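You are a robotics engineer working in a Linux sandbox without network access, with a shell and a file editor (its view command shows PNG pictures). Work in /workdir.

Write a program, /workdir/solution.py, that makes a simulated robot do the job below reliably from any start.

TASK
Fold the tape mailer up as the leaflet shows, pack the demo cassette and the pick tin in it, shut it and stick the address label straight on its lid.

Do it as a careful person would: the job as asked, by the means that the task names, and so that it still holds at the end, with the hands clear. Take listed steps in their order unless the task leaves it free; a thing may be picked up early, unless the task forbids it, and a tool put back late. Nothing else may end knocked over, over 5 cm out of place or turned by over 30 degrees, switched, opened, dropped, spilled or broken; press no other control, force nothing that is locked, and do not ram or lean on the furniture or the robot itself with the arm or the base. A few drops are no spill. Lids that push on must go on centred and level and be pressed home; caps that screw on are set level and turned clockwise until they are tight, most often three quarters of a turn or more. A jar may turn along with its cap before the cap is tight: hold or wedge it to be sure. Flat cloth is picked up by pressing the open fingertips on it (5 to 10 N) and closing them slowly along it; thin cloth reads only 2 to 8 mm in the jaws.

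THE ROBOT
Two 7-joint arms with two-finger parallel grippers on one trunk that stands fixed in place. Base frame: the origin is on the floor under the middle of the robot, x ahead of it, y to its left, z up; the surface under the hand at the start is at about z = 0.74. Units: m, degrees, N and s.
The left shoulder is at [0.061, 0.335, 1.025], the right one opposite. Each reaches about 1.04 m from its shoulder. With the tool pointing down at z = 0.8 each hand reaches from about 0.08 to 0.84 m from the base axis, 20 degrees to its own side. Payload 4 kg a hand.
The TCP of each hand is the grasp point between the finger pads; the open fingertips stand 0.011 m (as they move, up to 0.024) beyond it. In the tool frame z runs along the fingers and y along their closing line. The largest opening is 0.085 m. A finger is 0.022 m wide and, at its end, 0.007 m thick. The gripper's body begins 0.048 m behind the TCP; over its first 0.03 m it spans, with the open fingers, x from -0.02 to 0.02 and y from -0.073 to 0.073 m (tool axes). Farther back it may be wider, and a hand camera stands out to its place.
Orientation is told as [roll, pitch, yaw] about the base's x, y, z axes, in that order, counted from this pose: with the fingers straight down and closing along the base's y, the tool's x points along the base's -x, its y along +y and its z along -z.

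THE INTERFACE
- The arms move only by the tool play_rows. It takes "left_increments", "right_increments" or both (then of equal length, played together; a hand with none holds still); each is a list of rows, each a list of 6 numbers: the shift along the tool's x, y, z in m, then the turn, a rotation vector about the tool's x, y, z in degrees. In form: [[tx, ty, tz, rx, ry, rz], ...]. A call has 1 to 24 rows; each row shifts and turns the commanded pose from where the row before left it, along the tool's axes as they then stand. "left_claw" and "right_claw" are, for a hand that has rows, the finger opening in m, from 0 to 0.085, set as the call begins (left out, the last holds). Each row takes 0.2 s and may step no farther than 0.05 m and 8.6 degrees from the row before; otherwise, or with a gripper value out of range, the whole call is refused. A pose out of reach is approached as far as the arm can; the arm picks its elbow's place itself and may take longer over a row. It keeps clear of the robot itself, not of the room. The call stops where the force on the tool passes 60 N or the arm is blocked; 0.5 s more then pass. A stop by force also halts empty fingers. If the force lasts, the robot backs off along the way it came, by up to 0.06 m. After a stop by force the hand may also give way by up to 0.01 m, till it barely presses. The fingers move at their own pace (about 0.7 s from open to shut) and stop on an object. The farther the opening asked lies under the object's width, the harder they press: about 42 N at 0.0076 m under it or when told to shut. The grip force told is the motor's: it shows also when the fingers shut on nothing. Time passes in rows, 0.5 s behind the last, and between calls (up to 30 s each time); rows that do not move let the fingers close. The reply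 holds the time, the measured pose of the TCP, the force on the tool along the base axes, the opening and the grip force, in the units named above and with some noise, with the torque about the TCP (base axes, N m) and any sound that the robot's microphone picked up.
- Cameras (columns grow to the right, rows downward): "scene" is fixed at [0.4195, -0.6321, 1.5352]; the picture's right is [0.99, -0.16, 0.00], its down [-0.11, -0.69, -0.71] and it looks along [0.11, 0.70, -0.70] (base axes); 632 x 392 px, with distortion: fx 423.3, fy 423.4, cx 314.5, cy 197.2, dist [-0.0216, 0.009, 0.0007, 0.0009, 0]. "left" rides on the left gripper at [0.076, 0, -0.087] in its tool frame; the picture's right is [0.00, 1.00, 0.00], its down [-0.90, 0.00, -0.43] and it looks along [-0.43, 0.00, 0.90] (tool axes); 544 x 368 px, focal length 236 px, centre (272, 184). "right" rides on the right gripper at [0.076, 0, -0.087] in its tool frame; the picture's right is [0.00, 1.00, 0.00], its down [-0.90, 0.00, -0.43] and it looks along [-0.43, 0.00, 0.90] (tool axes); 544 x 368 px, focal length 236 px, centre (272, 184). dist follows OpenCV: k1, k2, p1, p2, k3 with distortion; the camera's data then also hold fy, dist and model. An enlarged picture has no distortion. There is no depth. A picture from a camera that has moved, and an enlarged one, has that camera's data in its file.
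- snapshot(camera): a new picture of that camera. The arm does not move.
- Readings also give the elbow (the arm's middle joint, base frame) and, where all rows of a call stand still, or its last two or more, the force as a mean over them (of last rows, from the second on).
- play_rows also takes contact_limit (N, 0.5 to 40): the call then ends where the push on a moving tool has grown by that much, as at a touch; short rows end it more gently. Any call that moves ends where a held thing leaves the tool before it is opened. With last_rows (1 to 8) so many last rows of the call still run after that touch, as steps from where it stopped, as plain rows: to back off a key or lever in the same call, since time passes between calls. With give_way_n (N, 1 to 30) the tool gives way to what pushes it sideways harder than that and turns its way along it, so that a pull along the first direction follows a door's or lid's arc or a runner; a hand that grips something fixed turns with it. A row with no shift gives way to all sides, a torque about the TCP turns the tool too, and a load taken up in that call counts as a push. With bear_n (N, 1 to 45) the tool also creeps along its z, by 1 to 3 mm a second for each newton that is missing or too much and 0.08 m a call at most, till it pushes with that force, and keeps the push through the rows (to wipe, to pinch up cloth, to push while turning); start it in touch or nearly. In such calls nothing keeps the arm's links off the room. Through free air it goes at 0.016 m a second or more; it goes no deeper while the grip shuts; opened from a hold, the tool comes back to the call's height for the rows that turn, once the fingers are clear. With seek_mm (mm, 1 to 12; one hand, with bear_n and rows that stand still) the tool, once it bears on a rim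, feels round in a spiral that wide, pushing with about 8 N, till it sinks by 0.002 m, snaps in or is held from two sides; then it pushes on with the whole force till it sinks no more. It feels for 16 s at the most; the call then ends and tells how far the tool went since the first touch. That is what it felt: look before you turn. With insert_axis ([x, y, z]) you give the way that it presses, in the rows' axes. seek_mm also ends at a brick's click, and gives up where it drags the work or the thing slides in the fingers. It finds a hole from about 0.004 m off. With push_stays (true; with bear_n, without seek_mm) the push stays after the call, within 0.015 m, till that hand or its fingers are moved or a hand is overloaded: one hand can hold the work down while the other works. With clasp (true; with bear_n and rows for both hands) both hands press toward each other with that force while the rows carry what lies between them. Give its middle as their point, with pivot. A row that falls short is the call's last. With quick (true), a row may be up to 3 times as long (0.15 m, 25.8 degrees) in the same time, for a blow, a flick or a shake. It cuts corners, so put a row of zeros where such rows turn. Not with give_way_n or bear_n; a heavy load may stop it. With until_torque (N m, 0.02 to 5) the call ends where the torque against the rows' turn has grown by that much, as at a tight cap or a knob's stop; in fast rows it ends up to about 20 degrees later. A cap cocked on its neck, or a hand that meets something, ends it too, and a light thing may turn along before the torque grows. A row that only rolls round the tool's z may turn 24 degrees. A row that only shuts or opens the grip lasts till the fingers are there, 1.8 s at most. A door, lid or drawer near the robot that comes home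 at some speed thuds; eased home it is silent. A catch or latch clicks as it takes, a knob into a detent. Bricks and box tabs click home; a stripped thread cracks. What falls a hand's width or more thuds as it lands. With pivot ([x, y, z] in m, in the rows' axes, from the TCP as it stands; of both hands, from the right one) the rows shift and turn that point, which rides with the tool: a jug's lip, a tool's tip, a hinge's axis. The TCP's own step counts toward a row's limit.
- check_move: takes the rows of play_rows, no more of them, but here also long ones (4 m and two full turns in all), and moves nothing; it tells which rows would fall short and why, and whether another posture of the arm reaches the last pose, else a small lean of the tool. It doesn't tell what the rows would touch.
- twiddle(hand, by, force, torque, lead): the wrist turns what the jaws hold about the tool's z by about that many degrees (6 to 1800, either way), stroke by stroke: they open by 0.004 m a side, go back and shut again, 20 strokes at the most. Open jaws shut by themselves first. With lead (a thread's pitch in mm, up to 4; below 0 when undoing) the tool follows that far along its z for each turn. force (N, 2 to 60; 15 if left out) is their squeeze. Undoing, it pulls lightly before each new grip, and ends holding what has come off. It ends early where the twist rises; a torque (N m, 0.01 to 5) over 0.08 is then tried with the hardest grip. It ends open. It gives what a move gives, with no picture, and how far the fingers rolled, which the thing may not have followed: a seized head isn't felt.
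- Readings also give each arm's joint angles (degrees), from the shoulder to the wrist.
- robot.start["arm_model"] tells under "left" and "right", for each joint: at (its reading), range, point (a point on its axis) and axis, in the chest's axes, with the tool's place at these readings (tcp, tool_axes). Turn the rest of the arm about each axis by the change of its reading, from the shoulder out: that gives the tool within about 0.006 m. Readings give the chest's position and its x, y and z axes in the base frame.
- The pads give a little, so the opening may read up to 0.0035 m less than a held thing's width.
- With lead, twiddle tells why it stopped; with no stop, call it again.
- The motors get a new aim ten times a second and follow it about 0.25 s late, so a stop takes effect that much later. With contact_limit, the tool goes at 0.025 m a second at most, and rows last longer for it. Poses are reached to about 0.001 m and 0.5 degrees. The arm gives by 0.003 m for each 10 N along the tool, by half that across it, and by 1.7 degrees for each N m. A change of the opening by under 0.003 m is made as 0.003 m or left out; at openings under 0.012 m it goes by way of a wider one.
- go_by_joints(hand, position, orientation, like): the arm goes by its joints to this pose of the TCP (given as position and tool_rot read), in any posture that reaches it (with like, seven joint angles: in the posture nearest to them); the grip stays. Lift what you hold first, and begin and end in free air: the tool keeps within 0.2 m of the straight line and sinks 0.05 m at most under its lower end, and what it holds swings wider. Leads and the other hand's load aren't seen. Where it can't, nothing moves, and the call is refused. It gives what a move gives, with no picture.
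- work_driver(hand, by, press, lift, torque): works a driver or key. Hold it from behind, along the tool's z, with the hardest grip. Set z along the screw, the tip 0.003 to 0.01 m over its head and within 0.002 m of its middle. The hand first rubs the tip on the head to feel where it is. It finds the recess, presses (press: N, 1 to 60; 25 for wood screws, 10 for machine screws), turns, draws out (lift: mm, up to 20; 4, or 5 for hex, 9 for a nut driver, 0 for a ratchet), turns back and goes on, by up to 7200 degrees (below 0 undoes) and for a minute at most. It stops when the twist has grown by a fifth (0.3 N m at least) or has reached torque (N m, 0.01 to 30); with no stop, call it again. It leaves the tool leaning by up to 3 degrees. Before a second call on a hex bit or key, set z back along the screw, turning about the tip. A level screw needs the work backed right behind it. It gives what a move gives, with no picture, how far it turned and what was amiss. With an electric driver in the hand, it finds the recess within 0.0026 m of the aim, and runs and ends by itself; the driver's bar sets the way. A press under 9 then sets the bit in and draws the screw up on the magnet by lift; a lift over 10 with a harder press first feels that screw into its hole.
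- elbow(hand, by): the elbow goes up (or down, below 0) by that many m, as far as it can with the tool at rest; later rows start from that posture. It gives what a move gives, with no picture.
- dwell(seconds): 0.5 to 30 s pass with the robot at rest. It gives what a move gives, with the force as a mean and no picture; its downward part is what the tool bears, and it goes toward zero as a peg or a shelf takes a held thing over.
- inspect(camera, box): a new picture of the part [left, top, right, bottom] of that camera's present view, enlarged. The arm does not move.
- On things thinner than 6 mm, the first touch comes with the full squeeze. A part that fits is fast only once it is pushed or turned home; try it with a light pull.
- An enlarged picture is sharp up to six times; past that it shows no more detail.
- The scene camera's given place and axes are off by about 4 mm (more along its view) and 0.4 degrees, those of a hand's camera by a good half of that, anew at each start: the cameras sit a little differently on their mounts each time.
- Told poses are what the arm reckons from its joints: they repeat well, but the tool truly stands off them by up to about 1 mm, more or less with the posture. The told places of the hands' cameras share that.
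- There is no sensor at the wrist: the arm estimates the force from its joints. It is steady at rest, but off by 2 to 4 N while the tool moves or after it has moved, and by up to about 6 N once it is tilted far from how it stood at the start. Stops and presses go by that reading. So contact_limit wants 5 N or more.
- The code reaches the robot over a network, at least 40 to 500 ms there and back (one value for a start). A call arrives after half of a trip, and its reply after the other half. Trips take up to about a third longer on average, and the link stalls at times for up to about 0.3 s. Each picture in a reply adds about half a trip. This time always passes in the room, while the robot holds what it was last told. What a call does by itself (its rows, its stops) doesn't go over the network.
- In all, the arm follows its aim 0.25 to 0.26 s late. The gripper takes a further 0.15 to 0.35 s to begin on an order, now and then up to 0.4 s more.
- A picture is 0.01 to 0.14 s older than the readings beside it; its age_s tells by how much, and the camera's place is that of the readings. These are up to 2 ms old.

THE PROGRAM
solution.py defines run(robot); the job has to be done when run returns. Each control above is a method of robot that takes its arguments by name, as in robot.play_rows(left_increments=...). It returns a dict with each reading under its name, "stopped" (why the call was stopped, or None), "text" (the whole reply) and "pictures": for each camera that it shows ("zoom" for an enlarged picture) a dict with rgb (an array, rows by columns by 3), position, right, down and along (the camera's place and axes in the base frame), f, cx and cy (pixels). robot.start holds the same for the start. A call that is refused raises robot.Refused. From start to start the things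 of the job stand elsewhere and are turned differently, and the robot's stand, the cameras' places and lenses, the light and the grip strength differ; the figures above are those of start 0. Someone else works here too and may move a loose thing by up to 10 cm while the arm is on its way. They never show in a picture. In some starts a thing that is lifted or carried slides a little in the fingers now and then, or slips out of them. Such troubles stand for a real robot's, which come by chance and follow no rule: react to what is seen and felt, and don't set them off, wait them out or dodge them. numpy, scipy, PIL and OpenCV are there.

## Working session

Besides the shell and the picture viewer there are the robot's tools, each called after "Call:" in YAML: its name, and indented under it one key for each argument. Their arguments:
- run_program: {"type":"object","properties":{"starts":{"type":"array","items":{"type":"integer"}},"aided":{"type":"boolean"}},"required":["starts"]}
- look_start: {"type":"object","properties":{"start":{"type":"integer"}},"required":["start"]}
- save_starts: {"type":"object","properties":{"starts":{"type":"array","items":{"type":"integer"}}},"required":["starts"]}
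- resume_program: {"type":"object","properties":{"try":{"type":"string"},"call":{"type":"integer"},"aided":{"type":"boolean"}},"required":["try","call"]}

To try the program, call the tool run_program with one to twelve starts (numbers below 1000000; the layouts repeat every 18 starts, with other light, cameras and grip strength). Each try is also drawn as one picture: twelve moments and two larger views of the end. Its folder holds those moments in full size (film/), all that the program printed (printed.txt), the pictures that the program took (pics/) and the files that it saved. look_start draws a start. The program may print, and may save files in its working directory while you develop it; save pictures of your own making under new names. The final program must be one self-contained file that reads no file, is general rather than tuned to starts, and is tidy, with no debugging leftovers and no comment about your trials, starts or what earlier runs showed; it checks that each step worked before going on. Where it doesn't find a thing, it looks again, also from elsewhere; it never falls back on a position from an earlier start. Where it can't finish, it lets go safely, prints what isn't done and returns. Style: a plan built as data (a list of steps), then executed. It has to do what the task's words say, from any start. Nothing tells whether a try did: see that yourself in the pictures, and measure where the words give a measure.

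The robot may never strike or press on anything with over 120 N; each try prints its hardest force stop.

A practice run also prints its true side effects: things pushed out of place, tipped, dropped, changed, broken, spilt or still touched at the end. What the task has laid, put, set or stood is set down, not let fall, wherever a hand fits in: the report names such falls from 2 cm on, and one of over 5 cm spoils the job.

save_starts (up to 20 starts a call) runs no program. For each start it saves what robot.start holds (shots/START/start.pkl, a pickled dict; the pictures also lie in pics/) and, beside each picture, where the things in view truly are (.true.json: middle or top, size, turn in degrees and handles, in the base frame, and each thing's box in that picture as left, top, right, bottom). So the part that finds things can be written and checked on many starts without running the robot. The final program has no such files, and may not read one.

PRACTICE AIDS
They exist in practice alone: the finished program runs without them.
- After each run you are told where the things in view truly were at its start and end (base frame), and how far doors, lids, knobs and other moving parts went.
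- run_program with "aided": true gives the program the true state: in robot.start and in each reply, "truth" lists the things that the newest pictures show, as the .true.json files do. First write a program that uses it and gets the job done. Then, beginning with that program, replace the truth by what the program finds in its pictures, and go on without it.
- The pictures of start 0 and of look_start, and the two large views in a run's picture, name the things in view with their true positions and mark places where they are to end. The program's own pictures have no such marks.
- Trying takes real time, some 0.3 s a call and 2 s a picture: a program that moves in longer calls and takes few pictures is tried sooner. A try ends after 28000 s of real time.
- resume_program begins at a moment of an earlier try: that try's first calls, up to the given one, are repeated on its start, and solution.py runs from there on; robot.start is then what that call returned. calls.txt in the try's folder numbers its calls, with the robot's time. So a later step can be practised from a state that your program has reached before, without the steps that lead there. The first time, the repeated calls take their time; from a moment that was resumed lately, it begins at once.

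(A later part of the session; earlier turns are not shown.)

Call:
run_program:
  starts: [241,242,243,244,245,247,250,251,253,254,255,256]
  aided: false

```text
start 241: the program ran to its end; ended at 833 s after 460 calls; force stops 0; side effects: none; picture: runs/117_start241/film.png
truly, at the start (base frame, m): tape mailer middle [0.492, 0.166, 0.742], turned -120.0 degrees; demo cassette middle [0.459, 0.407, 0.786], turned 100.0 degrees; tape mailer inside top [0.495, 0.164, 0.743], turned -120.0 degrees; pick tin middle [0.528, 0.419, 0.76], turned 100.0 degrees; address label middle [0.499, -0.192, 0.816], turned -114.0 degrees; tape mailer right inner wall middle [0.406, 0.017, 0.742], turned to -0.0 degrees (shut 90.0, open 0.0); tape mailer right wall top middle [0.421, 0.043, 0.742], turned to -0.0 degrees (shut 90.0, open 0.0); tape mailer right outer wall middle [0.436, 0.069, 0.742], turned to -0.0 degrees (shut 90.0, open 0.0); tape mailer right front ear middle [0.376, 0.116, 0.742], turned to 0.0 degrees (shut 90.0, open 0.0); tape mailer right back ear middle [0.506, 0.04, 0.742], turned to -0.0 degrees (shut 90.0, open 0.0); order board middle [0.488, 0.412, 0.752], turned 100.0 degrees; tape mailer right lid wing middle [0.577, 0.01, 0.742], turned to -0.0 degrees (shut 90.0, open 0.0); tape mailer front wall middle [0.426, 0.204, 0.742], turned to 0.0 degrees (shut 90.0, open 0.0); tape mailer back wall middle [0.558, 0.127, 0.742], turned to -0.1 degrees (shut 90.0, open 0.0); label feeder middle [0.549, -0.215, 0.777], turned -114.0 degrees; tape mailer lid middle [0.623, 0.09, 0.742], turned to 0.0 degrees (shut 90.0, open 0.0)
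truly, at the end (base frame, m): address label middle [0.504, 0.079, 0.796], turned -82.0 degrees; tape mailer right wall top middle [0.495, 0.139, 0.796], turned to 93.0 degrees (shut 90.0, open 0.0); tape mailer left wall top middle [0.519, -0.019, 0.797], turned to 90.1 degrees (shut 90.0, open 0.0); tape mailer right lid wing middle [0.495, 0.132, 0.774], turned to 88.9 degrees (shut 90.0, open 0.0); tape mailer right outer wall middle [0.495, 0.143, 0.769], turned to 89.5 degrees (shut 90.0, open 0.0); tape mailer left lid wing middle [0.516, -0.012, 0.774], turned to 88.9 degrees (shut 90.0, open 0.0); tape mailer left outer wall middle [0.519, -0.023, 0.769], turned to 89.5 degrees (shut 90.0, open 0.0); tape mailer right inner wall middle [0.496, 0.136, 0.769], turned to 86.3 degrees (shut 90.0, open 0.0); tape mailer left inner wall middle [0.518, -0.015, 0.77], turned to 89.1 degrees (shut 90.0, open 0.0); label feeder middle [0.549, -0.215, 0.777], turned -114.0 degrees; tape mailer lid middle [0.507, 0.06, 0.794], turned to 91.5 degrees (shut 90.0, open 0.0); tape mailer back wall middle [0.459, 0.053, 0.769], turned to 91.3 degrees (shut 90.0, open 0.0); tape mailer tuck flap middle [0.553, 0.067, 0.768], turned to 88.0 degrees (shut 90.0, open 0.0); tape mailer front wall middle [0.556, 0.067, 0.769], turned to 89.2 degrees (shut 90.0, open 0.0); order board middle [0.488, 0.412, 0.751], turned 99.0 degrees; mailer leaflet middle [0.86, 0.178, 0.873], turned -76.0 degrees
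truly, parts that move: tape mailer right inner wall turns from 90 (shut) to 0 (open) degrees: -0 at the start, -0 to 129.3 on the way, 86.3 at the end; tape mailer right wall top turns from 90 (shut) to 0 (open) degrees: -0 at the start, -0 to 95.2 on the way, 93 at the end; tape mailer right outer wall turns from 90 (shut) to 0 (open) degrees: -0 at the start, -0.2 to 90.5 on the way, 89.5 at the end; tape mailer right front ear turns from 90 (shut) to 0 (open) degrees: 0 at the start, -11 to 151.1 on the way, 89.4 at the end; tape mailer right back ear turns from 90 (shut) to 0 (open) degrees: -0 at the start, -25.9 to 151.2 on the way, 89.4 at the end; tape mailer right lid wing turns from 90 (shut) to 0 (open) degrees: -0 at the start, -0 to 150.9 on the way, 88.9 at the end; tape mailer front wall turns from 90 (shut) to 0 (open) degrees: 0 at the start, 0 to 146.1 on the way, 89.2 at the end; tape mailer back wall turns from 90 (shut) to 0 (open) degrees: -0.1 at the start, -0.1 to 147.4 on the way, 91.3 at the end
The mailer is folded, packed, shut and labelled.

start 242: the program ran to its end; ended at 824 s after 478 calls; force stops 0; side effects: none; picture: runs/117_start242/film.png
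truly, at the start (base frame, m): tape mailer middle [0.634, -0.029, 0.741], turned -89.0 degrees; demo cassette middle [0.735, 0.334, 0.786], turned 46.0 degrees; tape mailer inside top [0.638, -0.029, 0.743], turned -89.0 degrees; pick tin middle [0.785, 0.285, 0.76], turned 46.0 degrees; address label middle [0.59, -0.359, 0.816], turned -82.0 degrees; tape mailer right front ear middle [0.561, -0.131, 0.741], turned to -0.0 degrees (shut 90.0, open 0.0); tape mailer right inner wall middle [0.637, -0.201, 0.741], turned to -0.0 degrees (shut 90.0, open 0.0); tape mailer right wall top middle [0.636, -0.171, 0.741], turned to -0.0 degrees (shut 90.0, open 0.0); tape mailer right outer wall middle [0.636, -0.14, 0.741], turned to -0.0 degrees (shut 90.0, open 0.0); label feeder middle [0.644, -0.351, 0.777], turned -82.0 degrees; tape mailer front wall middle [0.558, -0.03, 0.741], turned to 0.0 degrees (shut 90.0, open 0.0); tape mailer right back ear middle [0.711, -0.129, 0.741], turned to 0.0 degrees (shut 90.0, open 0.0); tape mailer left inner wall middle [0.632, 0.143, 0.741], turned to -0.0 degrees (shut 90.0, open 0.0); tape mailer left front ear middle [0.558, 0.071, 0.741], turned to -0.0 degrees (shut 90.0, open 0.0); tape mailer left wall top middle [0.632, 0.113, 0.741], turned to -0.0 degrees (shut 90.0, open 0.0); tape mailer back wall middle [0.711, -0.028, 0.741], turned to -0.0 degrees (shut 90.0, open 0.0)
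truly, at the end (base frame, m): address label middle [0.542, -0.006, 0.796], turned -83.0 degrees; tape mailer right wall top middle [0.533, 0.055, 0.796], turned to 91.2 degrees (shut 90.0, open 0.0); tape mailer left wall top middle [0.556, -0.103, 0.797], turned to 89.0 degrees (shut 90.0, open 0.0); tape mailer right lid wing middle [0.533, 0.048, 0.774], turned to 88.9 degrees (shut 90.0, open 0.0); tape mailer right outer wall middle [0.532, 0.059, 0.769], turned to 89.5 degrees (shut 90.0, open 0.0); tape mailer left lid wing middle [0.554, -0.096, 0.774], turned to 88.9 degrees (shut 90.0, open 0.0); tape mailer left outer wall middle [0.556, -0.107, 0.769], turned to 89.5 degrees (shut 90.0, open 0.0); tape mailer right inner wall middle [0.533, 0.052, 0.77], turned to 88.0 degrees (shut 90.0, open 0.0); tape mailer left inner wall middle [0.555, -0.099, 0.77], turned to 90.2 degrees (shut 90.0, open 0.0); tape mailer lid middle [0.544, -0.024, 0.794], turned to 91.5 degrees (shut 90.0, open 0.0); tape mailer back wall middle [0.496, -0.031, 0.769], turned to 91.3 degrees (shut 90.0, open 0.0); tape mailer tuck flap middle [0.59, -0.017, 0.768], turned to 88.0 degrees (shut 90.0, open 0.0); tape mailer front wall middle [0.593, -0.017, 0.769], turned to 89.2 degrees (shut 90.0, open 0.0); label feeder middle [0.644, -0.351, 0.777], turned -82.0 degrees; order board middle [0.757, 0.313, 0.751], turned 46.0 degrees
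truly, parts that move: tape mailer right front ear turns from 90 (shut) to 0 (open) degrees: -0 at the start, -24.6 to 152.4 on the way, 89.4 at the end; tape mailer right inner wall turns from 90 (shut) to 0 (open) degrees: -0 at the start, -0 to 135.3 on the way, 88 at the end; tape mailer right wall top turns from 90 (shut) to 0 (open) degrees: -0 at the start, -0 to 94.5 on the way, 91.2 at the end; tape mailer right outer wall turns from 90 (shut) to 0 (open) degrees: -0 at the start, -0.2 to 90.5 on the way, 89.5 at the end; tape mailer front wall turns from 90 (shut) to 0 (open) degrees: 0 at the start, 0 to 145.2 on the way, 89.2 at the end; tape mailer right back ear turns from 90 (shut) to 0 (open) degrees: 0 at the start, -25.6 to 153.1 on the way, 89.4 at the end; tape mailer left inner wall turns from 90 (shut) to 0 (open) degrees: -0 at the start, -0.1 to 138.2 on the way, 90.2 at the end; tape mailer left front ear turns from 90 (shut) to 0 (open) degrees: -0 at the start, -24.6 to 159 on the way, 89.5 at the end
The mailer is folded, packed, shut and labelled.

start 243: the program ran to its end; ended at 654 s after 443 calls; force stops 0; side effects: none; picture: runs/117_start243/film.png
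truly, at the start (base frame, m): tape mailer middle [0.494, 0.085, 0.741], turned 153.0 degrees; demo cassette middle [0.575, 0.369, 0.786], turned 9.0 degrees; tape mailer inside top [0.492, 0.082, 0.743], turned 153.0 degrees; pick tin middle [0.587, 0.3, 0.76], turned 9.0 degrees; address label middle [0.46, -0.27, 0.816], turned -75.0 degrees; order board middle [0.58, 0.339, 0.751], turned 9.0 degrees; tape mailer left lid wing middle [0.507, -0.091, 0.741], turned to 0.0 degrees (shut 90.0, open 0.0); tape mailer left back ear middle [0.55, -0.027, 0.741], turned to 0.0 degrees (shut 90.0, open 0.0); label feeder middle [0.513, -0.256, 0.777], turned -75.0 degrees; tape mailer lid middle [0.426, -0.05, 0.741], turned to -0.0 degrees (shut 90.0, open 0.0); tape mailer back wall middle [0.46, 0.017, 0.741], turned to -0.0 degrees (shut 90.0, open 0.0); tape mailer left outer wall middle [0.593, 0.035, 0.741], turned to -0.0 degrees (shut 90.0, open 0.0); tape mailer left wall top middle [0.621, 0.021, 0.741], turned to -0.0 degrees (shut 90.0, open 0.0); tape mailer left inner wall middle [0.647, 0.008, 0.741], turned to -0.0 degrees (shut 90.0, open 0.0); red synthesizer lead middle [0.696, 0.515, 0.75]; tape mailer tuck flap middle [0.393, -0.113, 0.741], turned to -0.0 degrees (shut 90.0, open 0.0)
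truly, at the end (base frame, m): address label middle [0.49, 0.056, 0.796], turned -83.0 degrees; tape mailer left wall top middle [0.504, -0.043, 0.796], turned to 91.3 degrees (shut 90.0, open 0.0); tape mailer right wall top middle [0.482, 0.116, 0.796], turned to 92.3 degrees (shut 90.0, open 0.0); tape mailer left lid wing middle [0.502, -0.035, 0.774], turned to 88.9 degrees (shut 90.0, open 0.0); tape mailer left outer wall middle [0.505, -0.046, 0.769], turned to 89.5 degrees (shut 90.0, open 0.0); tape mailer right lid wing middle [0.482, 0.108, 0.774], turned to 88.9 degrees (shut 90.0, open 0.0); tape mailer right outer wall middle [0.481, 0.119, 0.769], turned to 89.5 degrees (shut 90.0, open 0.0); tape mailer left inner wall middle [0.504, -0.039, 0.77], turned to 88.0 degrees (shut 90.0, open 0.0); tape mailer right inner wall middle [0.482, 0.112, 0.77], turned to 87.0 degrees (shut 90.0, open 0.0); label feeder middle [0.513, -0.256, 0.777], turned -75.0 degrees; tape mailer lid middle [0.493, 0.036, 0.794], turned to 91.5 degrees (shut 90.0, open 0.0); tape mailer back wall middle [0.445, 0.03, 0.769], turned to 91.3 degrees (shut 90.0, open 0.0); tape mailer tuck flap middle [0.539, 0.043, 0.768], turned to 88.0 degrees (shut 90.0, open 0.0); tape mailer front wall middle [0.542, 0.043, 0.769], turned to 89.2 degrees (shut 90.0, open 0.0); order board middle [0.58, 0.339, 0.751], turned 9.0 degrees; red synthesizer lead middle [0.696, 0.515, 0.75]
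truly, parts that move: tape mailer left lid wing turns from 90 (shut) to 0 (open) degrees: 0 at the start, 0 to 147.8 on the way, 88.9 at the end; tape mailer left back ear turns from 90 (shut) to 0 (open) degrees: 0 at the start, -25.7 to 162.1 on the way, 89.4 at the end; tape mailer lid turns from 90 (shut) to 0 (open) degrees: -0 at the start, -4.3 to 91.5 on the way, 91.5 at the end; tape mailer back wall turns from 90 (shut) to 0 (open) degrees: -0 at the start, -0 to 147.4 on the way, 91.3 at the end; tape mailer left outer wall turns from 90 (shut) to 0 (open) degrees: -0 at the start, -0.7 to 90.5 on the way, 89.5 at the end; tape mailer left wall top turns from 90 (shut) to 0 (open) degrees: -0 at the start, -0 to 94.3 on the way, 91.3 at the end; tape mailer left inner wall turns from 90 (shut) to 0 (open) degrees: -0 at the start, -0 to 137.6 on the way, 88 at the end; tape mailer tuck flap turns from 90 (shut) to 0 (open) degrees: -0 at the start, -0 to 115.1 on the way, 88 at the end
The mailer is folded, packed, shut and labelled.

start 244: the program ran to its end; ended at 698 s after 473 calls; force stops 0; side effects: none; picture: runs/117_start244/film.png
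truly, at the start (base frame, m): tape mailer middle [0.61, 0.083, 0.741], turned -29.0 degrees; demo cassette middle [0.588, 0.497, 0.786], turned 75.0 degrees; tape mailer inside top [0.612, 0.087, 0.743], turned -29.0 degrees; pick tin middle [0.655, 0.478, 0.76], turned 75.0 degrees; address label middle [0.63, -0.231, 0.816], turned -75.0 degrees; tape mailer front wall middle [0.573, 0.017, 0.741], turned to 0.0 degrees (shut 90.0, open 0.0); tape mailer right front ear middle [0.662, -0.031, 0.741], turned to -0.0 degrees (shut 90.0, open 0.0); label feeder middle [0.683, -0.216, 0.777], turned -75.0 degrees; tape mailer left front ear middle [0.485, 0.067, 0.741], turned to -0.0 degrees (shut 90.0, open 0.0); order board middle [0.617, 0.489, 0.751], turned 75.0 degrees; tape mailer right outer wall middle [0.707, 0.03, 0.741], turned to -0.0 degrees (shut 90.0, open 0.0); tape mailer left lid wing middle [0.603, 0.261, 0.741], turned to 0.0 degrees (shut 90.0, open 0.0); tape mailer right wall top middle [0.734, 0.015, 0.741], turned to -0.0 degrees (shut 90.0, open 0.0); tape mailer left outer wall middle [0.513, 0.137, 0.741], turned to -0.0 degrees (shut 90.0, open 0.0); tape mailer left back ear middle [0.558, 0.198, 0.741], turned to 0.0 degrees (shut 90.0, open 0.0); tape mailer right inner wall middle [0.76, 0.0, 0.741], turned to -0.0 degrees (shut 90.0, open 0.0)
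truly, at the end (base frame, m): address label middle [0.543, 0.031, 0.796], turned -90.0 degrees; tape mailer right wall top middle [0.543, 0.092, 0.796], turned to 91.7 degrees (shut 90.0, open 0.0); tape mailer left wall top middle [0.543, -0.069, 0.796], turned to 90.6 degrees (shut 90.0, open 0.0); tape mailer right lid wing middle [0.542, 0.084, 0.774], turned to 88.9 degrees (shut 90.0, open 0.0); tape mailer right outer wall middle [0.543, 0.095, 0.769], turned to 89.5 degrees (shut 90.0, open 0.0); tape mailer left lid wing middle [0.542, -0.061, 0.774], turned to 88.9 degrees (shut 90.0, open 0.0); tape mailer left outer wall middle [0.543, -0.072, 0.769], turned to 89.5 degrees (shut 90.0, open 0.0); tape mailer right inner wall middle [0.543, 0.088, 0.77], turned to 87.5 degrees (shut 90.0, open 0.0); tape mailer left inner wall middle [0.543, -0.065, 0.77], turned to 88.7 degrees (shut 90.0, open 0.0); tape mailer lid middle [0.543, 0.012, 0.794], turned to 91.5 degrees (shut 90.0, open 0.0); label feeder middle [0.683, -0.216, 0.777], turned -75.0 degrees; tape mailer back wall middle [0.495, 0.012, 0.769], turned to 91.3 degrees (shut 90.0, open 0.0); tape mailer tuck flap middle [0.589, 0.012, 0.768], turned to 88.0 degrees (shut 90.0, open 0.0); tape mailer front wall middle [0.592, 0.012, 0.769], turned to 89.2 degrees (shut 90.0, open 0.0); order board middle [0.617, 0.489, 0.751], turned 75.0 degrees
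truly, parts that move: tape mailer front wall turns from 90 (shut) to 0 (open) degrees: 0 at the start, 0 to 144.3 on the way, 89.2 at the end; tape mailer right front ear turns from 90 (shut) to 0 (open) degrees: -0 at the start, -22 to 152.7 on the way, 89.4 at the end; tape mailer left front ear turns from 90 (shut) to 0 (open) degrees: -0 at the start, -22 to 159.1 on the way, 89.4 at the end; tape mailer right outer wall turns from 90 (shut) to 0 (open) degrees: -0 at the start, -0.1 to 90.7 on the way, 89.5 at the end; tape mailer left lid wing turns from 90 (shut) to 0 (open) degrees: 0 at the start, 0 to 146.7 on the way, 88.9 at the end; tape mailer right wall top turns from 90 (shut) to 0 (open) degrees: -0 at the start, -0 to 94.8 on the way, 91.7 at the end; tape mailer left outer wall turns from 90 (shut) to 0 (open) degrees: -0 at the start, -1 to 90.5 on the way, 89.5 at the end; tape mailer left back ear turns from 90 (shut) to 0 (open) degrees: 0 at the start, -21.8 to 162.7 on the way, 89.4 at the end
The mailer is folded, packed, shut and labelled.

start 245: the program ran to its end; ended at 761 s after 468 calls; force stops 0; side effects: none; picture: runs/117_start245/film.png
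truly, at the start (base frame, m): tape mailer middle [0.574, 0.072, 0.741], turned -59.0 degrees; demo cassette middle [0.581, 0.373, 0.786], turned -129.0 degrees; tape mailer inside top [0.577, 0.075, 0.743], turned -59.0 degrees; pick tin middle [0.526, 0.417, 0.76], turned -129.0 degrees; address label middle [0.559, -0.276, 0.816], turned -74.0 degrees; tape mailer left inner wall middle [0.484, 0.219, 0.741], turned to -0.0 degrees (shut 90.0, open 0.0); tape mailer left wall top middle [0.5, 0.194, 0.741], turned to -0.0 degrees (shut 90.0, open 0.0); order board middle [0.557, 0.392, 0.751], turned -129.0 degrees; tape mailer left outer wall middle [0.516, 0.167, 0.741], turned to -0.0 degrees (shut 90.0, open 0.0); tape mailer right front ear middle [0.562, -0.053, 0.741], turned to -0.0 degrees (shut 90.0, open 0.0); tape mailer front wall middle [0.509, 0.033, 0.741], turned to 0.0 degrees (shut 90.0, open 0.0); tape mailer left back ear middle [0.585, 0.198, 0.741], turned to 0.0 degrees (shut 90.0, open 0.0); tape mailer left front ear middle [0.457, 0.12, 0.741], turned to -0.0 degrees (shut 90.0, open 0.0); label feeder middle [0.612, -0.26, 0.777], turned -74.0 degrees; tape mailer left lid wing middle [0.655, 0.23, 0.741], turned to 0.0 degrees (shut 90.0, open 0.0); tape mailer right outer wall middle [0.631, -0.022, 0.741], turned to -0.0 degrees (shut 90.0, open 0.0)
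truly, at the end (base frame, m): address label middle [0.5, 0.044, 0.796], turned -81.0 degrees; tape mailer right wall top middle [0.491, 0.104, 0.796], turned to 93.6 degrees (shut 90.0, open 0.0); tape mailer left wall top middle [0.518, -0.054, 0.797], turned to 89.9 degrees (shut 90.0, open 0.0); tape mailer right lid wing middle [0.491, 0.096, 0.774], turned to 88.8 degrees (shut 90.0, open 0.0); tape mailer right outer wall middle [0.49, 0.107, 0.769], turned to 89.5 degrees (shut 90.0, open 0.0); tape mailer left lid wing middle [0.516, -0.046, 0.774], turned to 88.9 degrees (shut 90.0, open 0.0); tape mailer left outer wall middle [0.519, -0.057, 0.769], turned to 89.5 degrees (shut 90.0, open 0.0); tape mailer right inner wall middle [0.491, 0.1, 0.769], turned to 85.6 degrees (shut 90.0, open 0.0); tape mailer left inner wall middle [0.517, -0.05, 0.77], turned to 89.4 degrees (shut 90.0, open 0.0); tape mailer lid middle [0.504, 0.025, 0.794], turned to 91.5 degrees (shut 90.0, open 0.0); label feeder middle [0.612, -0.26, 0.777], turned -74.0 degrees; tape mailer back wall middle [0.457, 0.017, 0.769], turned to 91.3 degrees (shut 90.0, open 0.0); tape mailer tuck flap middle [0.55, 0.033, 0.768], turned to 88.0 degrees (shut 90.0, open 0.0); tape mailer front wall middle [0.553, 0.034, 0.769], turned to 89.2 degrees (shut 90.0, open 0.0); order board middle [0.557, 0.392, 0.751], turned -129.0 degrees
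truly, parts that move: tape mailer left inner wall turns from 90 (shut) to 0 (open) degrees: -0 at the start, -0 to 138 on the way, 89.4 at the end; tape mailer left wall top turns from 90 (shut) to 0 (open) degrees: -0 at the start, -0.4 to 91.2 on the way, 89.9 at the end; tape mailer left outer wall turns from 90 (shut) to 0 (open) degrees: -0 at the start, -0.6 to 90.5 on the way, 89.5 at the end; tape mailer right front ear turns from 90 (shut) to 0 (open) degrees: -0 at the start, -21 to 150.2 on the way, 89.4 at the end; tape mailer front wall turns from 90 (shut) to 0 (open) degrees: 0 at the start, 0 to 143.9 on the way, 89.2 at the end; tape mailer left back ear turns from 90 (shut) to 0 (open) degrees: 0 at the start, -23.6 to 161.5 on the way, 89.4 at the end; tape mailer left front ear turns from 90 (shut) to 0 (open) degrees: -0 at the start, -21 to 160.4 on the way, 89.4 at the end; tape mailer left lid wing turns from 90 (shut) to 0 (open) degrees: 0 at the start, 0 to 150.1 on the way, 88.9 at the end
The mailer is folded, packed, shut and labelled.

start 247: the program ran to its end; ended at 710 s after 478 calls; force stops 0; side effects: none; picture: runs/117_start247/film.png
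truly, at the start (base frame, m): tape mailer middle [0.628, -0.043, 0.741], turned -22.0 degrees; demo cassette middle [0.564, 0.286, 0.786], turned -143.0 degrees; tape mailer inside top [0.629, -0.039, 0.743], turned -22.0 degrees; pick tin middle [0.522, 0.341, 0.76], turned -143.0 degrees; address label middle [0.56, -0.225, 0.816], turned -106.0 degrees; label feeder middle [0.613, -0.241, 0.777], turned -106.0 degrees; order board middle [0.546, 0.309, 0.751], turned -143.0 degrees; tape mailer left front ear middle [0.506, -0.075, 0.741], turned to -0.0 degrees (shut 90.0, open 0.0); tape mailer front wall middle [0.599, -0.114, 0.741], turned to 0.0 degrees (shut 90.0, open 0.0); tape mailer left outer wall middle [0.525, -0.002, 0.741], turned to -0.0 degrees (shut 90.0, open 0.0); tape mailer right front ear middle [0.693, -0.15, 0.741], turned to -0.0 degrees (shut 90.0, open 0.0); tape mailer left wall top middle [0.496, 0.01, 0.741], turned to -0.0 degrees (shut 90.0, open 0.0); tape mailer left inner wall middle [0.468, 0.021, 0.741], turned to -0.0 degrees (shut 90.0, open 0.0); tape mailer left lid wing middle [0.599, 0.132, 0.741], turned to 0.0 degrees (shut 90.0, open 0.0); tape mailer right outer wall middle [0.731, -0.084, 0.741], turned to -0.0 degrees (shut 90.0, open 0.0); tape mailer left back ear middle [0.562, 0.064, 0.741], turned to 0.0 degrees (shut 90.0, open 0.0)
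truly, at the end (base frame, m): address label middle [0.491, -0.016, 0.796], turned -82.0 degrees; tape mailer right wall top middle [0.484, 0.044, 0.796], turned to 92.4 degrees (shut 90.0, open 0.0); tape mailer left wall top middle [0.507, -0.115, 0.796], turned to 92.5 degrees (shut 90.0, open 0.0); tape mailer right lid wing middle [0.484, 0.036, 0.774], turned to 88.9 degrees (shut 90.0, open 0.0); tape mailer right outer wall middle [0.483, 0.047, 0.769], turned to 89.5 degrees (shut 90.0, open 0.0); tape mailer left lid wing middle [0.504, -0.107, 0.774], turned to 88.8 degrees (shut 90.0, open 0.0); tape mailer left outer wall middle [0.507, -0.118, 0.769], turned to 89.5 degrees (shut 90.0, open 0.0); tape mailer right inner wall middle [0.484, 0.04, 0.77], turned to 86.9 degrees (shut 90.0, open 0.0); tape mailer left inner wall middle [0.506, -0.111, 0.77], turned to 86.7 degrees (shut 90.0, open 0.0); label feeder middle [0.613, -0.241, 0.777], turned -106.0 degrees; tape mailer lid middle [0.495, -0.036, 0.794], turned to 91.5 degrees (shut 90.0, open 0.0); tape mailer back wall middle [0.447, -0.042, 0.769], turned to 91.3 degrees (shut 90.0, open 0.0); tape mailer tuck flap middle [0.541, -0.029, 0.768], turned to 88.0 degrees (shut 90.0, open 0.0); tape mailer front wall middle [0.544, -0.028, 0.769], turned to 89.2 degrees (shut 90.0, open 0.0); order board middle [0.546, 0.309, 0.751], turned -143.0 degrees
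truly, parts that move: tape mailer left front ear turns from 90 (shut) to 0 (open) degrees: -0 at the start, -22.3 to 157.4 on the way, 89.4 at the end; tape mailer front wall turns from 90 (shut) to 0 (open) degrees: 0 at the start, 0 to 144.4 on the way, 89.2 at the end; tape mailer left outer wall turns from 90 (shut) to 0 (open) degrees: -0 at the start, -1.4 to 90.5 on the way, 89.5 at the end; tape mailer right front ear turns from 90 (shut) to 0 (open) degrees: -0 at the start, -22.3 to 152.8 on the way, 89.4 at the end; tape mailer left wall top turns from 90 (shut) to 0 (open) degrees: -0 at the start, -0 to 94 on the way, 92.5 at the end; tape mailer left inner wall turns from 90 (shut) to 0 (open) degrees: -0 at the start, -0 to 136.5 on the way, 86.7 at the end; tape mailer left lid wing turns from 90 (shut) to 0 (open) degrees: 0 at the start, 0 to 148.5 on the way, 88.8 at the end; tape mailer right outer wall turns from 90 (shut) to 0 (open) degrees: -0 at the start, -0.1 to 90.8 on the way, 89.5 at the end
The mailer is folded, packed, shut and labelled.

start 250: the program ran to its end; ended at 713 s after 453 calls; force stops 0; side effects: none; picture: runs/117_start250/film.png
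truly, at the start (base frame, m): tape mailer middle [0.485, 0.114, 0.741], turned -74.0 degrees; demo cassette middle [0.481, 0.403, 0.786], turned -78.0 degrees; tape mailer inside top [0.488, 0.115, 0.743], turned -74.0 degrees; pick tin middle [0.413, 0.388, 0.76], turned -78.0 degrees; address label middle [0.495, -0.24, 0.816], turned -123.0 degrees; order board middle [0.452, 0.396, 0.751], turned -78.0 degrees; tape mailer right front ear middle [0.439, -0.003, 0.741], turned to -0.0 degrees (shut 90.0, open 0.0); tape mailer right wall top middle [0.523, -0.022, 0.741], turned to -0.0 degrees (shut 90.0, open 0.0); tape mailer right inner wall middle [0.531, -0.051, 0.741], turned to -0.0 degrees (shut 90.0, open 0.0); tape mailer right outer wall middle [0.514, 0.007, 0.741], turned to -0.0 degrees (shut 90.0, open 0.0); tape mailer front wall middle [0.411, 0.094, 0.741], turned to 0.0 degrees (shut 90.0, open 0.0); tape mailer right back ear middle [0.584, 0.037, 0.741], turned to 0.0 degrees (shut 90.0, open 0.0); tape mailer left inner wall middle [0.438, 0.28, 0.741], turned to -0.0 degrees (shut 90.0, open 0.0); tape mailer left wall top middle [0.446, 0.251, 0.741], turned to -0.0 degrees (shut 90.0, open 0.0); tape mailer left back ear middle [0.53, 0.232, 0.741], turned to 0.0 degrees (shut 90.0, open 0.0); red synthesizer lead middle [0.696, 0.565, 0.75]
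truly, at the end (base frame, m): address label middle [0.503, 0.057, 0.796], turned -82.0 degrees; tape mailer right wall top middle [0.494, 0.117, 0.796], turned to 92.7 degrees (shut 90.0, open 0.0); tape mailer left wall top middle [0.518, -0.042, 0.797], turned to 90.3 degrees (shut 90.0, open 0.0); tape mailer right lid wing middle [0.494, 0.109, 0.774], turned to 88.9 degrees (shut 90.0, open 0.0); tape mailer right outer wall middle [0.494, 0.12, 0.769], turned to 89.5 degrees (shut 90.0, open 0.0); tape mailer left lid wing middle [0.516, -0.035, 0.774], turned to 88.9 degrees (shut 90.0, open 0.0); tape mailer left outer wall middle [0.518, -0.045, 0.769], turned to 89.5 degrees (shut 90.0, open 0.0); tape mailer right inner wall middle [0.495, 0.113, 0.769], turned to 86.5 degrees (shut 90.0, open 0.0); tape mailer left inner wall middle [0.517, -0.038, 0.77], turned to 88.9 degrees (shut 90.0, open 0.0); tape mailer lid middle [0.506, 0.037, 0.794], turned to 91.5 degrees (shut 90.0, open 0.0); label feeder middle [0.541, -0.27, 0.777], turned -123.0 degrees; tape mailer back wall middle [0.458, 0.03, 0.769], turned to 91.3 degrees (shut 90.0, open 0.0); tape mailer tuck flap middle [0.552, 0.044, 0.768], turned to 88.0 degrees (shut 90.0, open 0.0); tape mailer front wall middle [0.555, 0.045, 0.769], turned to 89.2 degrees (shut 90.0, open 0.0); order board middle [0.452, 0.396, 0.751], turned -78.0 degrees
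truly, parts that move: tape mailer right front ear turns from 90 (shut) to 0 (open) degrees: -0 at the start, -24.1 to 151.1 on the way, 89.4 at the end; tape mailer right wall top turns from 90 (shut) to 0 (open) degrees: -0 at the start, -0.1 to 95.1 on the way, 92.7 at the end; tape mailer right inner wall turns from 90 (shut) to 0 (open) degrees: -0 at the start, -0 to 132 on the way, 86.5 at the end; tape mailer right outer wall turns from 90 (shut) to 0 (open) degrees: -0 at the start, -0.2 to 90.6 on the way, 89.5 at the end; tape mailer front wall turns from 90 (shut) to 0 (open) degrees: 0 at the start, 0 to 145 on the way, 89.2 at the end; tape mailer right back ear turns from 90 (shut) to 0 (open) degrees: 0 at the start, -24.6 to 152.9 on the way, 89.4 at the end; tape mailer left inner wall turns from 90 (shut) to 0 (open) degrees: -0 at the start, -0 to 134.1 on the way, 88.9 at the end; tape mailer left wall top turns from 90 (shut) to 0 (open) degrees: -0 at the start, -0 to 94.3 on the way, 90.3 at the end
The mailer is folded, packed, shut and labelled.

start 251: the program ran to its end; ended at 786 s after 485 calls; force stops 0; side effects: none; picture: runs/117_start251/film.png
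truly, at the start (base frame, m): tape mailer middle [0.556, 0.011, 0.741], turned 23.0 degrees; demo cassette middle [0.615, 0.411, 0.786], turned -90.0 degrees; tape mailer inside top [0.555, 0.014, 0.743], turned 23.0 degrees; pick tin middle [0.545, 0.41, 0.76], turned -90.0 degrees; address label middle [0.57, -0.276, 0.816], turned -115.0 degrees; order board middle [0.585, 0.41, 0.751], turned -90.0 degrees; tape mailer left front ear middle [0.493, -0.098, 0.741], turned to -0.0 degrees (shut 90.0, open 0.0); tape mailer left inner wall middle [0.398, -0.057, 0.741], turned to -0.0 degrees (shut 90.0, open 0.0); tape mailer left wall top middle [0.426, -0.045, 0.741], turned to -0.0 degrees (shut 90.0, open 0.0); tape mailer left outer wall middle [0.454, -0.033, 0.741], turned to -0.0 degrees (shut 90.0, open 0.0); red synthesizer lead middle [0.796, 0.515, 0.75]; tape mailer tuck flap middle [0.468, 0.215, 0.741], turned to -0.0 degrees (shut 90.0, open 0.0); tape mailer right lid wing middle [0.58, 0.186, 0.741], turned to 0.0 degrees (shut 90.0, open 0.0); yellow synthesizer lead middle [0.797, 0.573, 0.75]; tape mailer front wall middle [0.586, -0.059, 0.741], turned to 0.0 degrees (shut 90.0, open 0.0); tape mailer left back ear middle [0.434, 0.04, 0.741], turned to 0.0 degrees (shut 90.0, open 0.0)
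truly, at the end (base frame, m): address label middle [0.503, 0.053, 0.796], turned -84.0 degrees; tape mailer left wall top middle [0.515, -0.046, 0.796], turned to 92.8 degrees (shut 90.0, open 0.0); tape mailer right wall top middle [0.496, 0.114, 0.796], turned to 91.4 degrees (shut 90.0, open 0.0); tape mailer left lid wing middle [0.513, -0.038, 0.774], turned to 88.9 degrees (shut 90.0, open 0.0); tape mailer right lid wing middle [0.496, 0.106, 0.774], turned to 88.9 degrees (shut 90.0, open 0.0); tape mailer left outer wall middle [0.516, -0.049, 0.769], turned to 89.5 degrees (shut 90.0, open 0.0); tape mailer right outer wall middle [0.496, 0.117, 0.769], turned to 89.5 degrees (shut 90.0, open 0.0); tape mailer right inner wall middle [0.497, 0.11, 0.77], turned to 87.8 degrees (shut 90.0, open 0.0); tape mailer left inner wall middle [0.515, -0.042, 0.769], turned to 86.4 degrees (shut 90.0, open 0.0); tape mailer lid middle [0.505, 0.034, 0.794], turned to 91.5 degrees (shut 90.0, open 0.0); tape mailer back wall middle [0.458, 0.028, 0.769], turned to 91.3 degrees (shut 90.0, open 0.0); tape mailer tuck flap middle [0.552, 0.04, 0.768], turned to 88.0 degrees (shut 90.0, open 0.0); tape mailer front wall middle [0.555, 0.04, 0.769], turned to 89.2 degrees (shut 90.0, open 0.0); label feeder middle [0.62, -0.299, 0.777], turned -115.0 degrees; order board middle [0.585, 0.41, 0.751], turned -90.0 degrees
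truly, parts that move: tape mailer left front ear turns from 90 (shut) to 0 (open) degrees: -0 at the start, -22.8 to 155.2 on the way, 89.4 at the end; tape mailer left inner wall turns from 90 (shut) to 0 (open) degrees: -0 at the start, -0 to 137 on the way, 86.4 at the end; tape mailer left wall top turns from 90 (shut) to 0 (open) degrees: -0 at the start, -0.4 to 94.7 on the way, 92.8 at the end; tape mailer left outer wall turns from 90 (shut) to 0 (open) degrees: -0 at the start, -0.6 to 90.5 on the way, 89.5 at the end; tape mailer tuck flap turns from 90 (shut) to 0 (open) degrees: -0 at the start, -0 to 114.1 on the way, 88 at the end; tape mailer right lid wing turns from 90 (shut) to 0 (open) degrees: 0 at the start, 0 to 149.6 on the way, 88.9 at the end; tape mailer front wall turns from 90 (shut) to 0 (open) degrees: 0 at the start, 0 to 144.6 on the way, 89.2 at the end; tape mailer left back ear turns from 90 (shut) to 0 (open) degrees: 0 at the start, -24 to 170.3 on the way, 89.6 at the end
The mailer is folded, packed, shut and labelled.

start 253: the program ran to its end; ended at 695 s after 465 calls; force stops 0; side effects: none; picture: runs/117_start253/film.png
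truly, at the start (base frame, m): tape mailer middle [0.566, -0.045, 0.741], turned 131.0 degrees; demo cassette middle [0.509, 0.263, 0.786], turned 40.0 degrees; tape mailer inside top [0.563, -0.048, 0.743], turned 131.0 degrees; pick tin middle [0.554, 0.209, 0.76], turned 40.0 degrees; address label middle [0.529, -0.319, 0.816], turned -116.0 degrees; order board middle [0.528, 0.24, 0.751], turned 40.0 degrees; tape mailer left lid wing middle [0.513, -0.214, 0.741], turned to 0.0 degrees (shut 90.0, open 0.0); tape mailer right front ear middle [0.556, 0.08, 0.741], turned to -0.0 degrees (shut 90.0, open 0.0); tape mailer right inner wall middle [0.453, 0.084, 0.741], turned to -0.0 degrees (shut 90.0, open 0.0); tape mailer right wall top middle [0.473, 0.062, 0.741], turned to -0.0 degrees (shut 90.0, open 0.0); tape mailer left back ear middle [0.576, -0.171, 0.741], turned to 0.0 degrees (shut 90.0, open 0.0); tape mailer lid middle [0.452, -0.145, 0.741], turned to -0.0 degrees (shut 90.0, open 0.0); tape mailer right outer wall middle [0.493, 0.038, 0.741], turned to -0.0 degrees (shut 90.0, open 0.0); tape mailer back wall middle [0.509, -0.096, 0.741], turned to -0.0 degrees (shut 90.0, open 0.0); label feeder middle [0.579, -0.343, 0.777], turned -116.0 degrees; tape mailer tuck flap middle [0.399, -0.192, 0.741], turned to -0.0 degrees (shut 90.0, open 0.0)
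truly, at the end (base frame, m): address label middle [0.467, -0.06, 0.796], turned -82.0 degrees; tape mailer right wall top middle [0.459, 0.001, 0.796], turned to 92.1 degrees (shut 90.0, open 0.0); tape mailer left wall top middle [0.48, -0.158, 0.796], turned to 92.4 degrees (shut 90.0, open 0.0); tape mailer right lid wing middle [0.459, -0.007, 0.774], turned to 88.9 degrees (shut 90.0, open 0.0); tape mailer right outer wall middle [0.458, 0.004, 0.769], turned to 89.5 degrees (shut 90.0, open 0.0); tape mailer left lid wing middle [0.478, -0.15, 0.774], turned to 88.9 degrees (shut 90.0, open 0.0); tape mailer left outer wall middle [0.481, -0.161, 0.769], turned to 89.5 degrees (shut 90.0, open 0.0); tape mailer right inner wall middle [0.459, -0.003, 0.77], turned to 87.1 degrees (shut 90.0, open 0.0); tape mailer left inner wall middle [0.48, -0.154, 0.77], turned to 86.9 degrees (shut 90.0, open 0.0); tape mailer lid middle [0.469, -0.079, 0.794], turned to 91.5 degrees (shut 90.0, open 0.0); label feeder middle [0.579, -0.343, 0.777], turned -116.0 degrees; tape mailer back wall middle [0.422, -0.085, 0.769], turned to 91.3 degrees (shut 90.0, open 0.0); tape mailer tuck flap middle [0.516, -0.072, 0.768], turned to 88.0 degrees (shut 90.0, open 0.0); tape mailer front wall middle [0.519, -0.072, 0.769], turned to 89.2 degrees (shut 90.0, open 0.0); order board middle [0.528, 0.24, 0.751], turned 40.0 degrees
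truly, parts that move: tape mailer left lid wing turns from 90 (shut) to 0 (open) degrees: 0 at the start, 0 to 151.7 on the way, 88.9 at the end; tape mailer right front ear turns from 90 (shut) to 0 (open) degrees: -0 at the start, -22.6 to 153.5 on the way, 89.4 at the end; tape mailer right inner wall turns from 90 (shut) to 0 (open) degrees: -0 at the start, -0 to 133.9 on the way, 87.1 at the end; tape mailer right wall top turns from 90 (shut) to 0 (open) degrees: -0 at the start, -0 to 94.2 on the way, 92.1 at the end; tape mailer left back ear turns from 90 (shut) to 0 (open) degrees: 0 at the start, -25.7 to 162.4 on the way, 89.4 at the end; tape mailer lid turns from 90 (shut) to 0 (open) degrees: -0 at the start, -4 to 91.5 on the way, 91.5 at the end; tape mailer right outer wall turns from 90 (shut) to 0 (open) degrees: -0 at the start, -0.2 to 90.5 on the way, 89.5 at the end; tape mailer back wall turns from 90 (shut) to 0 (open) degrees: -0 at the start, -0.1 to 147.5 on the way, 91.3 at the end
The mailer is folded, packed, shut and labelled.

start 254: the program ran to its end; ended at 780 s after 443 calls; force stops 0; side effects: none; picture: runs/117_start254/film.png
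truly, at the start (base frame, m): tape mailer middle [0.472, 0.202, 0.742], turned -119.0 degrees; demo cassette middle [0.554, 0.484, 0.786], turned -57.0 degrees; tape mailer inside top [0.475, 0.2, 0.743], turned -119.0 degrees; pick tin middle [0.496, 0.445, 0.76], turned -57.0 degrees; address label middle [0.497, -0.214, 0.816], turned -98.0 degrees; order board middle [0.529, 0.467, 0.752], turned -57.0 degrees; tape mailer left front ear middle [0.455, 0.327, 0.742], turned to -0.0 degrees (shut 90.0, open 0.0); tape mailer left inner wall middle [0.555, 0.352, 0.741], turned to -0.0 degrees (shut 90.0, open 0.0); tape mailer left wall top middle [0.54, 0.326, 0.742], turned to -0.0 degrees (shut 90.0, open 0.0); tape mailer left outer wall middle [0.525, 0.299, 0.742], turned to 0.0 degrees (shut 90.0, open 0.0); tape mailer right inner wall middle [0.388, 0.052, 0.742], turned to -0.0 degrees (shut 90.0, open 0.0); tape mailer right wall top middle [0.403, 0.078, 0.742], turned to -0.0 degrees (shut 90.0, open 0.0); tape mailer right outer wall middle [0.418, 0.105, 0.742], turned to -0.0 degrees (shut 90.0, open 0.0); tape mailer front wall middle [0.405, 0.239, 0.742], turned to 0.0 degrees (shut 90.0, open 0.0); tape mailer right back ear middle [0.488, 0.077, 0.742], turned to -0.0 degrees (shut 90.0, open 0.0); tape mailer left back ear middle [0.586, 0.254, 0.742], turned to 0.0 degrees (shut 90.0, open 0.0)
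truly, at the end (base frame, m): address label middle [0.453, 0.124, 0.796], turned -74.0 degrees; tape mailer right wall top middle [0.438, 0.185, 0.796], turned to 92.9 degrees (shut 90.0, open 0.0); tape mailer left wall top middle [0.482, 0.031, 0.797], turned to 87.2 degrees (shut 90.0, open 0.0); tape mailer right lid wing middle [0.439, 0.177, 0.774], turned to 88.9 degrees (shut 90.0, open 0.0); tape mailer right outer wall middle [0.437, 0.188, 0.769], turned to 89.5 degrees (shut 90.0, open 0.0); tape mailer left lid wing middle [0.479, 0.038, 0.774], turned to 88.9 degrees (shut 90.0, open 0.0); tape mailer left outer wall middle [0.483, 0.028, 0.769], turned to 89.5 degrees (shut 90.0, open 0.0); tape mailer right inner wall middle [0.439, 0.181, 0.769], turned to 86.4 degrees (shut 90.0, open 0.0); tape mailer left inner wall middle [0.481, 0.034, 0.77], turned to 92.1 degrees (shut 90.0, open 0.0); tape mailer lid middle [0.46, 0.108, 0.794], turned to 91.5 degrees (shut 90.0, open 0.0); tape mailer back wall middle [0.414, 0.094, 0.769], turned to 91.3 degrees (shut 90.0, open 0.0); tape mailer tuck flap middle [0.505, 0.121, 0.768], turned to 88.0 degrees (shut 90.0, open 0.0); tape mailer front wall middle [0.507, 0.122, 0.769], turned to 89.2 degrees (shut 90.0, open 0.0); label feeder middle [0.552, -0.222, 0.777], turned -98.0 degrees; order board middle [0.532, 0.467, 0.751], turned -55.0 degrees
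truly, parts that move: tape mailer left front ear turns from 90 (shut) to 0 (open) degrees: -0 at the start, -30.5 to 157.8 on the way, 89.4 at the end; tape mailer left inner wall turns from 90 (shut) to 0 (open) degrees: -0 at the start, -0 to 137.8 on the way, 92.1 at the end; tape mailer left wall top turns from 90 (shut) to 0 (open) degrees: -0 at the start, -0.1 to 91.9 on the way, 87.2 at the end; tape mailer left outer wall turns from 90 (shut) to 0 (open) degrees: 0 at the start, -1 to 90.5 on the way, 89.5 at the end; tape mailer right inner wall turns from 90 (shut) to 0 (open) degrees: -0 at the start, -0 to 134 on the way, 86.4 at the end; tape mailer right wall top turns from 90 (shut) to 0 (open) degrees: -0 at the start, -0 to 95.2 on the way, 92.9 at the end; tape mailer right outer wall turns from 90 (shut) to 0 (open) degrees: -0 at the start, -0.2 to 90.5 on the way, 89.5 at the end; tape mailer front wall turns from 90 (shut) to 0 (open) degrees: 0 at the start, 0 to 147.5 on the way, 89.2 at the end
The mailer is folded, packed, shut and labelled.

start 255: the program ran to its end; ended at 712 s after 458 calls; force stops 0; side effects: none; picture: runs/117_start255/film.png
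truly, at the start (base frame, m): tape mailer middle [0.459, -0.061, 0.741], turned -2.0 degrees; demo cassette middle [0.539, 0.252, 0.786], turned 178.0 degrees; tape mailer inside top [0.459, -0.057, 0.743], turned -2.0 degrees; pick tin middle [0.541, 0.322, 0.76], turned 178.0 degrees; address label middle [0.496, -0.425, 0.816], turned -84.0 degrees; tape mailer tuck flap middle [0.466, 0.161, 0.741], turned to -0.0 degrees (shut 90.0, open 0.0); tape mailer right front ear middle [0.557, -0.139, 0.741], turned to -0.0 degrees (shut 90.0, open 0.0); order board middle [0.54, 0.282, 0.751], turned 178.0 degrees; tape mailer front wall middle [0.456, -0.137, 0.741], turned to 0.0 degrees (shut 90.0, open 0.0); tape mailer lid middle [0.464, 0.09, 0.741], turned to -0.0 degrees (shut 90.0, open 0.0); tape mailer right lid wing middle [0.555, 0.088, 0.741], turned to 0.0 degrees (shut 90.0, open 0.0); tape mailer right outer wall middle [0.57, -0.065, 0.741], turned to -0.0 degrees (shut 90.0, open 0.0); tape mailer right wall top middle [0.601, -0.066, 0.741], turned to -0.0 degrees (shut 90.0, open 0.0); tape mailer right inner wall middle [0.631, -0.067, 0.741], turned to -0.0 degrees (shut 90.0, open 0.0); tape mailer left lid wing middle [0.372, 0.093, 0.741], turned to 0.0 degrees (shut 90.0, open 0.0); tape mailer back wall middle [0.461, 0.016, 0.741], turned to -0.0 degrees (shut 90.0, open 0.0)
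truly, at the end (base frame, m): address label middle [0.491, -0.067, 0.796], turned -83.0 degrees; tape mailer right wall top middle [0.483, -0.005, 0.796], turned to 91.0 degrees (shut 90.0, open 0.0); tape mailer left wall top middle [0.506, -0.164, 0.796], turned to 92.7 degrees (shut 90.0, open 0.0); tape mailer right lid wing middle [0.484, -0.013, 0.774], turned to 88.9 degrees (shut 90.0, open 0.0); tape mailer right outer wall middle [0.483, -0.002, 0.769], turned to 89.5 degrees (shut 90.0, open 0.0); tape mailer left lid wing middle [0.504, -0.157, 0.774], turned to 88.9 degrees (shut 90.0, open 0.0); tape mailer left outer wall middle [0.506, -0.168, 0.769], turned to 89.5 degrees (shut 90.0, open 0.0); tape mailer right inner wall middle [0.484, -0.009, 0.77], turned to 88.2 degrees (shut 90.0, open 0.0); tape mailer left inner wall middle [0.505, -0.161, 0.769], turned to 86.5 degrees (shut 90.0, open 0.0); tape mailer lid middle [0.494, -0.085, 0.794], turned to 91.5 degrees (shut 90.0, open 0.0); tape mailer back wall middle [0.447, -0.092, 0.769], turned to 91.3 degrees (shut 90.0, open 0.0); label feeder middle [0.551, -0.42, 0.777], turned -84.0 degrees; tape mailer tuck flap middle [0.541, -0.078, 0.768], turned to 88.0 degrees (shut 90.0, open 0.0); tape mailer front wall middle [0.544, -0.078, 0.769], turned to 89.2 degrees (shut 90.0, open 0.0); order board middle [0.539, 0.29, 0.751], turned 179.0 degrees; mailer leaflet middle [0.869, 0.003, 0.873], turned -101.0 degrees
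truly, parts that move: tape mailer tuck flap turns from 90 (shut) to 0 (open) degrees: -0 at the start, -0 to 114.2 on the way, 88 at the end; tape mailer right front ear turns from 90 (shut) to 0 (open) degrees: -0 at the start, -25.2 to 148.7 on the way, 89.4 at the end; tape mailer front wall turns from 90 (shut) to 0 (open) degrees: 0 at the start, 0 to 145.4 on the way, 89.2 at the end; tape mailer lid turns from 90 (shut) to 0 (open) degrees: -0 at the start, -4 to 91.5 on the way, 91.5 at the end; tape mailer right lid wing turns from 90 (shut) to 0 (open) degrees: 0 at the start, 0 to 150.4 on the way, 88.9 at the end; tape mailer right outer wall turns from 90 (shut) to 0 (open) degrees: -0 at the start, -0.2 to 90.7 on the way, 89.5 at the end; tape mailer right wall top turns from 90 (shut) to 0 (open) degrees: -0 at the start, -0.6 to 94.4 on the way, 91 at the end; tape mailer right inner wall turns from 90 (shut) to 0 (open) degrees: -0 at the start, -0 to 132.4 on the way, 88.2 at the end
The mailer is folded, packed, shut and labelled.

start 256: the program ran to its end; ended at 750 s after 453 calls; force stops 0; side effects: none; picture: runs/117_start256/film.png
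truly, at the start (base frame, m): tape mailer middle [0.48, -0.055, 0.741], turned -170.0 degrees; demo cassette middle [0.425, 0.204, 0.786], turned 134.0 degrees; tape mailer inside top [0.481, -0.059, 0.743], turned -170.0 degrees; pick tin middle [0.476, 0.252, 0.76], turned 134.0 degrees; address label middle [0.495, -0.438, 0.816], turned -86.0 degrees; order board middle [0.447, 0.225, 0.751], turned 134.0 degrees; tape mailer left front ear middle [0.567, 0.036, 0.741], turned to -0.0 degrees (shut 90.0, open 0.0); tape mailer right back ear middle [0.393, -0.146, 0.741], turned to 0.0 degrees (shut 90.0, open 0.0); tape mailer front wall middle [0.467, 0.02, 0.741], turned to 0.0 degrees (shut 90.0, open 0.0); tape mailer right lid wing middle [0.415, -0.22, 0.741], turned to 0.0 degrees (shut 90.0, open 0.0); tape mailer back wall middle [0.493, -0.131, 0.741], turned to -0.0 degrees (shut 90.0, open 0.0); tape mailer lid middle [0.506, -0.204, 0.741], turned to -0.0 degrees (shut 90.0, open 0.0); tape mailer right outer wall middle [0.371, -0.074, 0.741], turned to -0.0 degrees (shut 90.0, open 0.0); tape mailer right wall top middle [0.34, -0.079, 0.741], turned to -0.0 degrees (shut 90.0, open 0.0); tape mailer tuck flap middle [0.518, -0.274, 0.741], turned to -0.0 degrees (shut 90.0, open 0.0); tape mailer right inner wall middle [0.311, -0.084, 0.741], turned to -0.0 degrees (shut 90.0, open 0.0)
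truly, at the end (base frame, m): address label middle [0.479, -0.115, 0.796], turned -82.0 degrees; tape mailer right wall top middle [0.471, -0.055, 0.796], turned to 92.2 degrees (shut 90.0, open 0.0); tape mailer left wall top middle [0.495, -0.213, 0.796], turned to 92.6 degrees (shut 90.0, open 0.0); tape mailer right lid wing middle [0.471, -0.063, 0.774], turned to 88.9 degrees (shut 90.0, open 0.0); tape mailer right outer wall middle [0.471, -0.051, 0.769], turned to 89.5 degrees (shut 90.0, open 0.0); tape mailer left lid wing middle [0.493, -0.206, 0.774], turned to 88.9 degrees (shut 90.0, open 0.0); tape mailer left outer wall middle [0.495, -0.217, 0.769], turned to 89.5 degrees (shut 90.0, open 0.0); tape mailer right inner wall middle [0.472, -0.058, 0.77], turned to 87.1 degrees (shut 90.0, open 0.0); tape mailer left inner wall middle [0.494, -0.21, 0.77], turned to 86.6 degrees (shut 90.0, open 0.0); tape mailer lid middle [0.483, -0.134, 0.794], turned to 91.5 degrees (shut 90.0, open 0.0); label feeder middle [0.549, -0.434, 0.777], turned -86.0 degrees; tape mailer back wall middle [0.435, -0.141, 0.769], turned to 91.3 degrees (shut 90.0, open 0.0); tape mailer tuck flap middle [0.529, -0.127, 0.768], turned to 88.0 degrees (shut 90.0, open 0.0); tape mailer front wall middle [0.532, -0.127, 0.769], turned to 89.2 degrees (shut 90.0, open 0.0); order board middle [0.447, 0.225, 0.751], turned 134.0 degrees; mailer leaflet middle [0.817, 0.035, 0.873], turned -76.0 degrees
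truly, parts that move: tape mailer left front ear turns from 90 (shut) to 0 (open) degrees: -0 at the start, -27.9 to 158.2 on the way, 89.4 at the end; tape mailer right back ear turns from 90 (shut) to 0 (open) degrees: 0 at the start, -26.2 to 154.2 on the way, 89.4 at the end; tape mailer front wall turns from 90 (shut) to 0 (open) degrees: 0 at the start, 0 to 146.6 on the way, 89.2 at the end; tape mailer right lid wing turns from 90 (shut) to 0 (open) degrees: 0 at the start, 0 to 148.7 on the way, 88.9 at the end; tape mailer back wall turns from 90 (shut) to 0 (open) degrees: -0 at the start, -0.1 to 147.6 on the way, 91.3 at the end; tape mailer lid turns from 90 (shut) to 0 (open) degrees: -0 at the start, -4 to 91.5 on the way, 91.5 at the end; tape mailer right outer wall turns from 90 (shut) to 0 (open) degrees: -0 at the start, -0.2 to 90.6 on the way, 89.5 at the end; tape mailer right wall top turns from 90 (shut) to 0 (open) degrees: -0 at the start, -0 to 95 on the way, 92.2 at the end
The mailer is folded, packed, shut and labelled.
```

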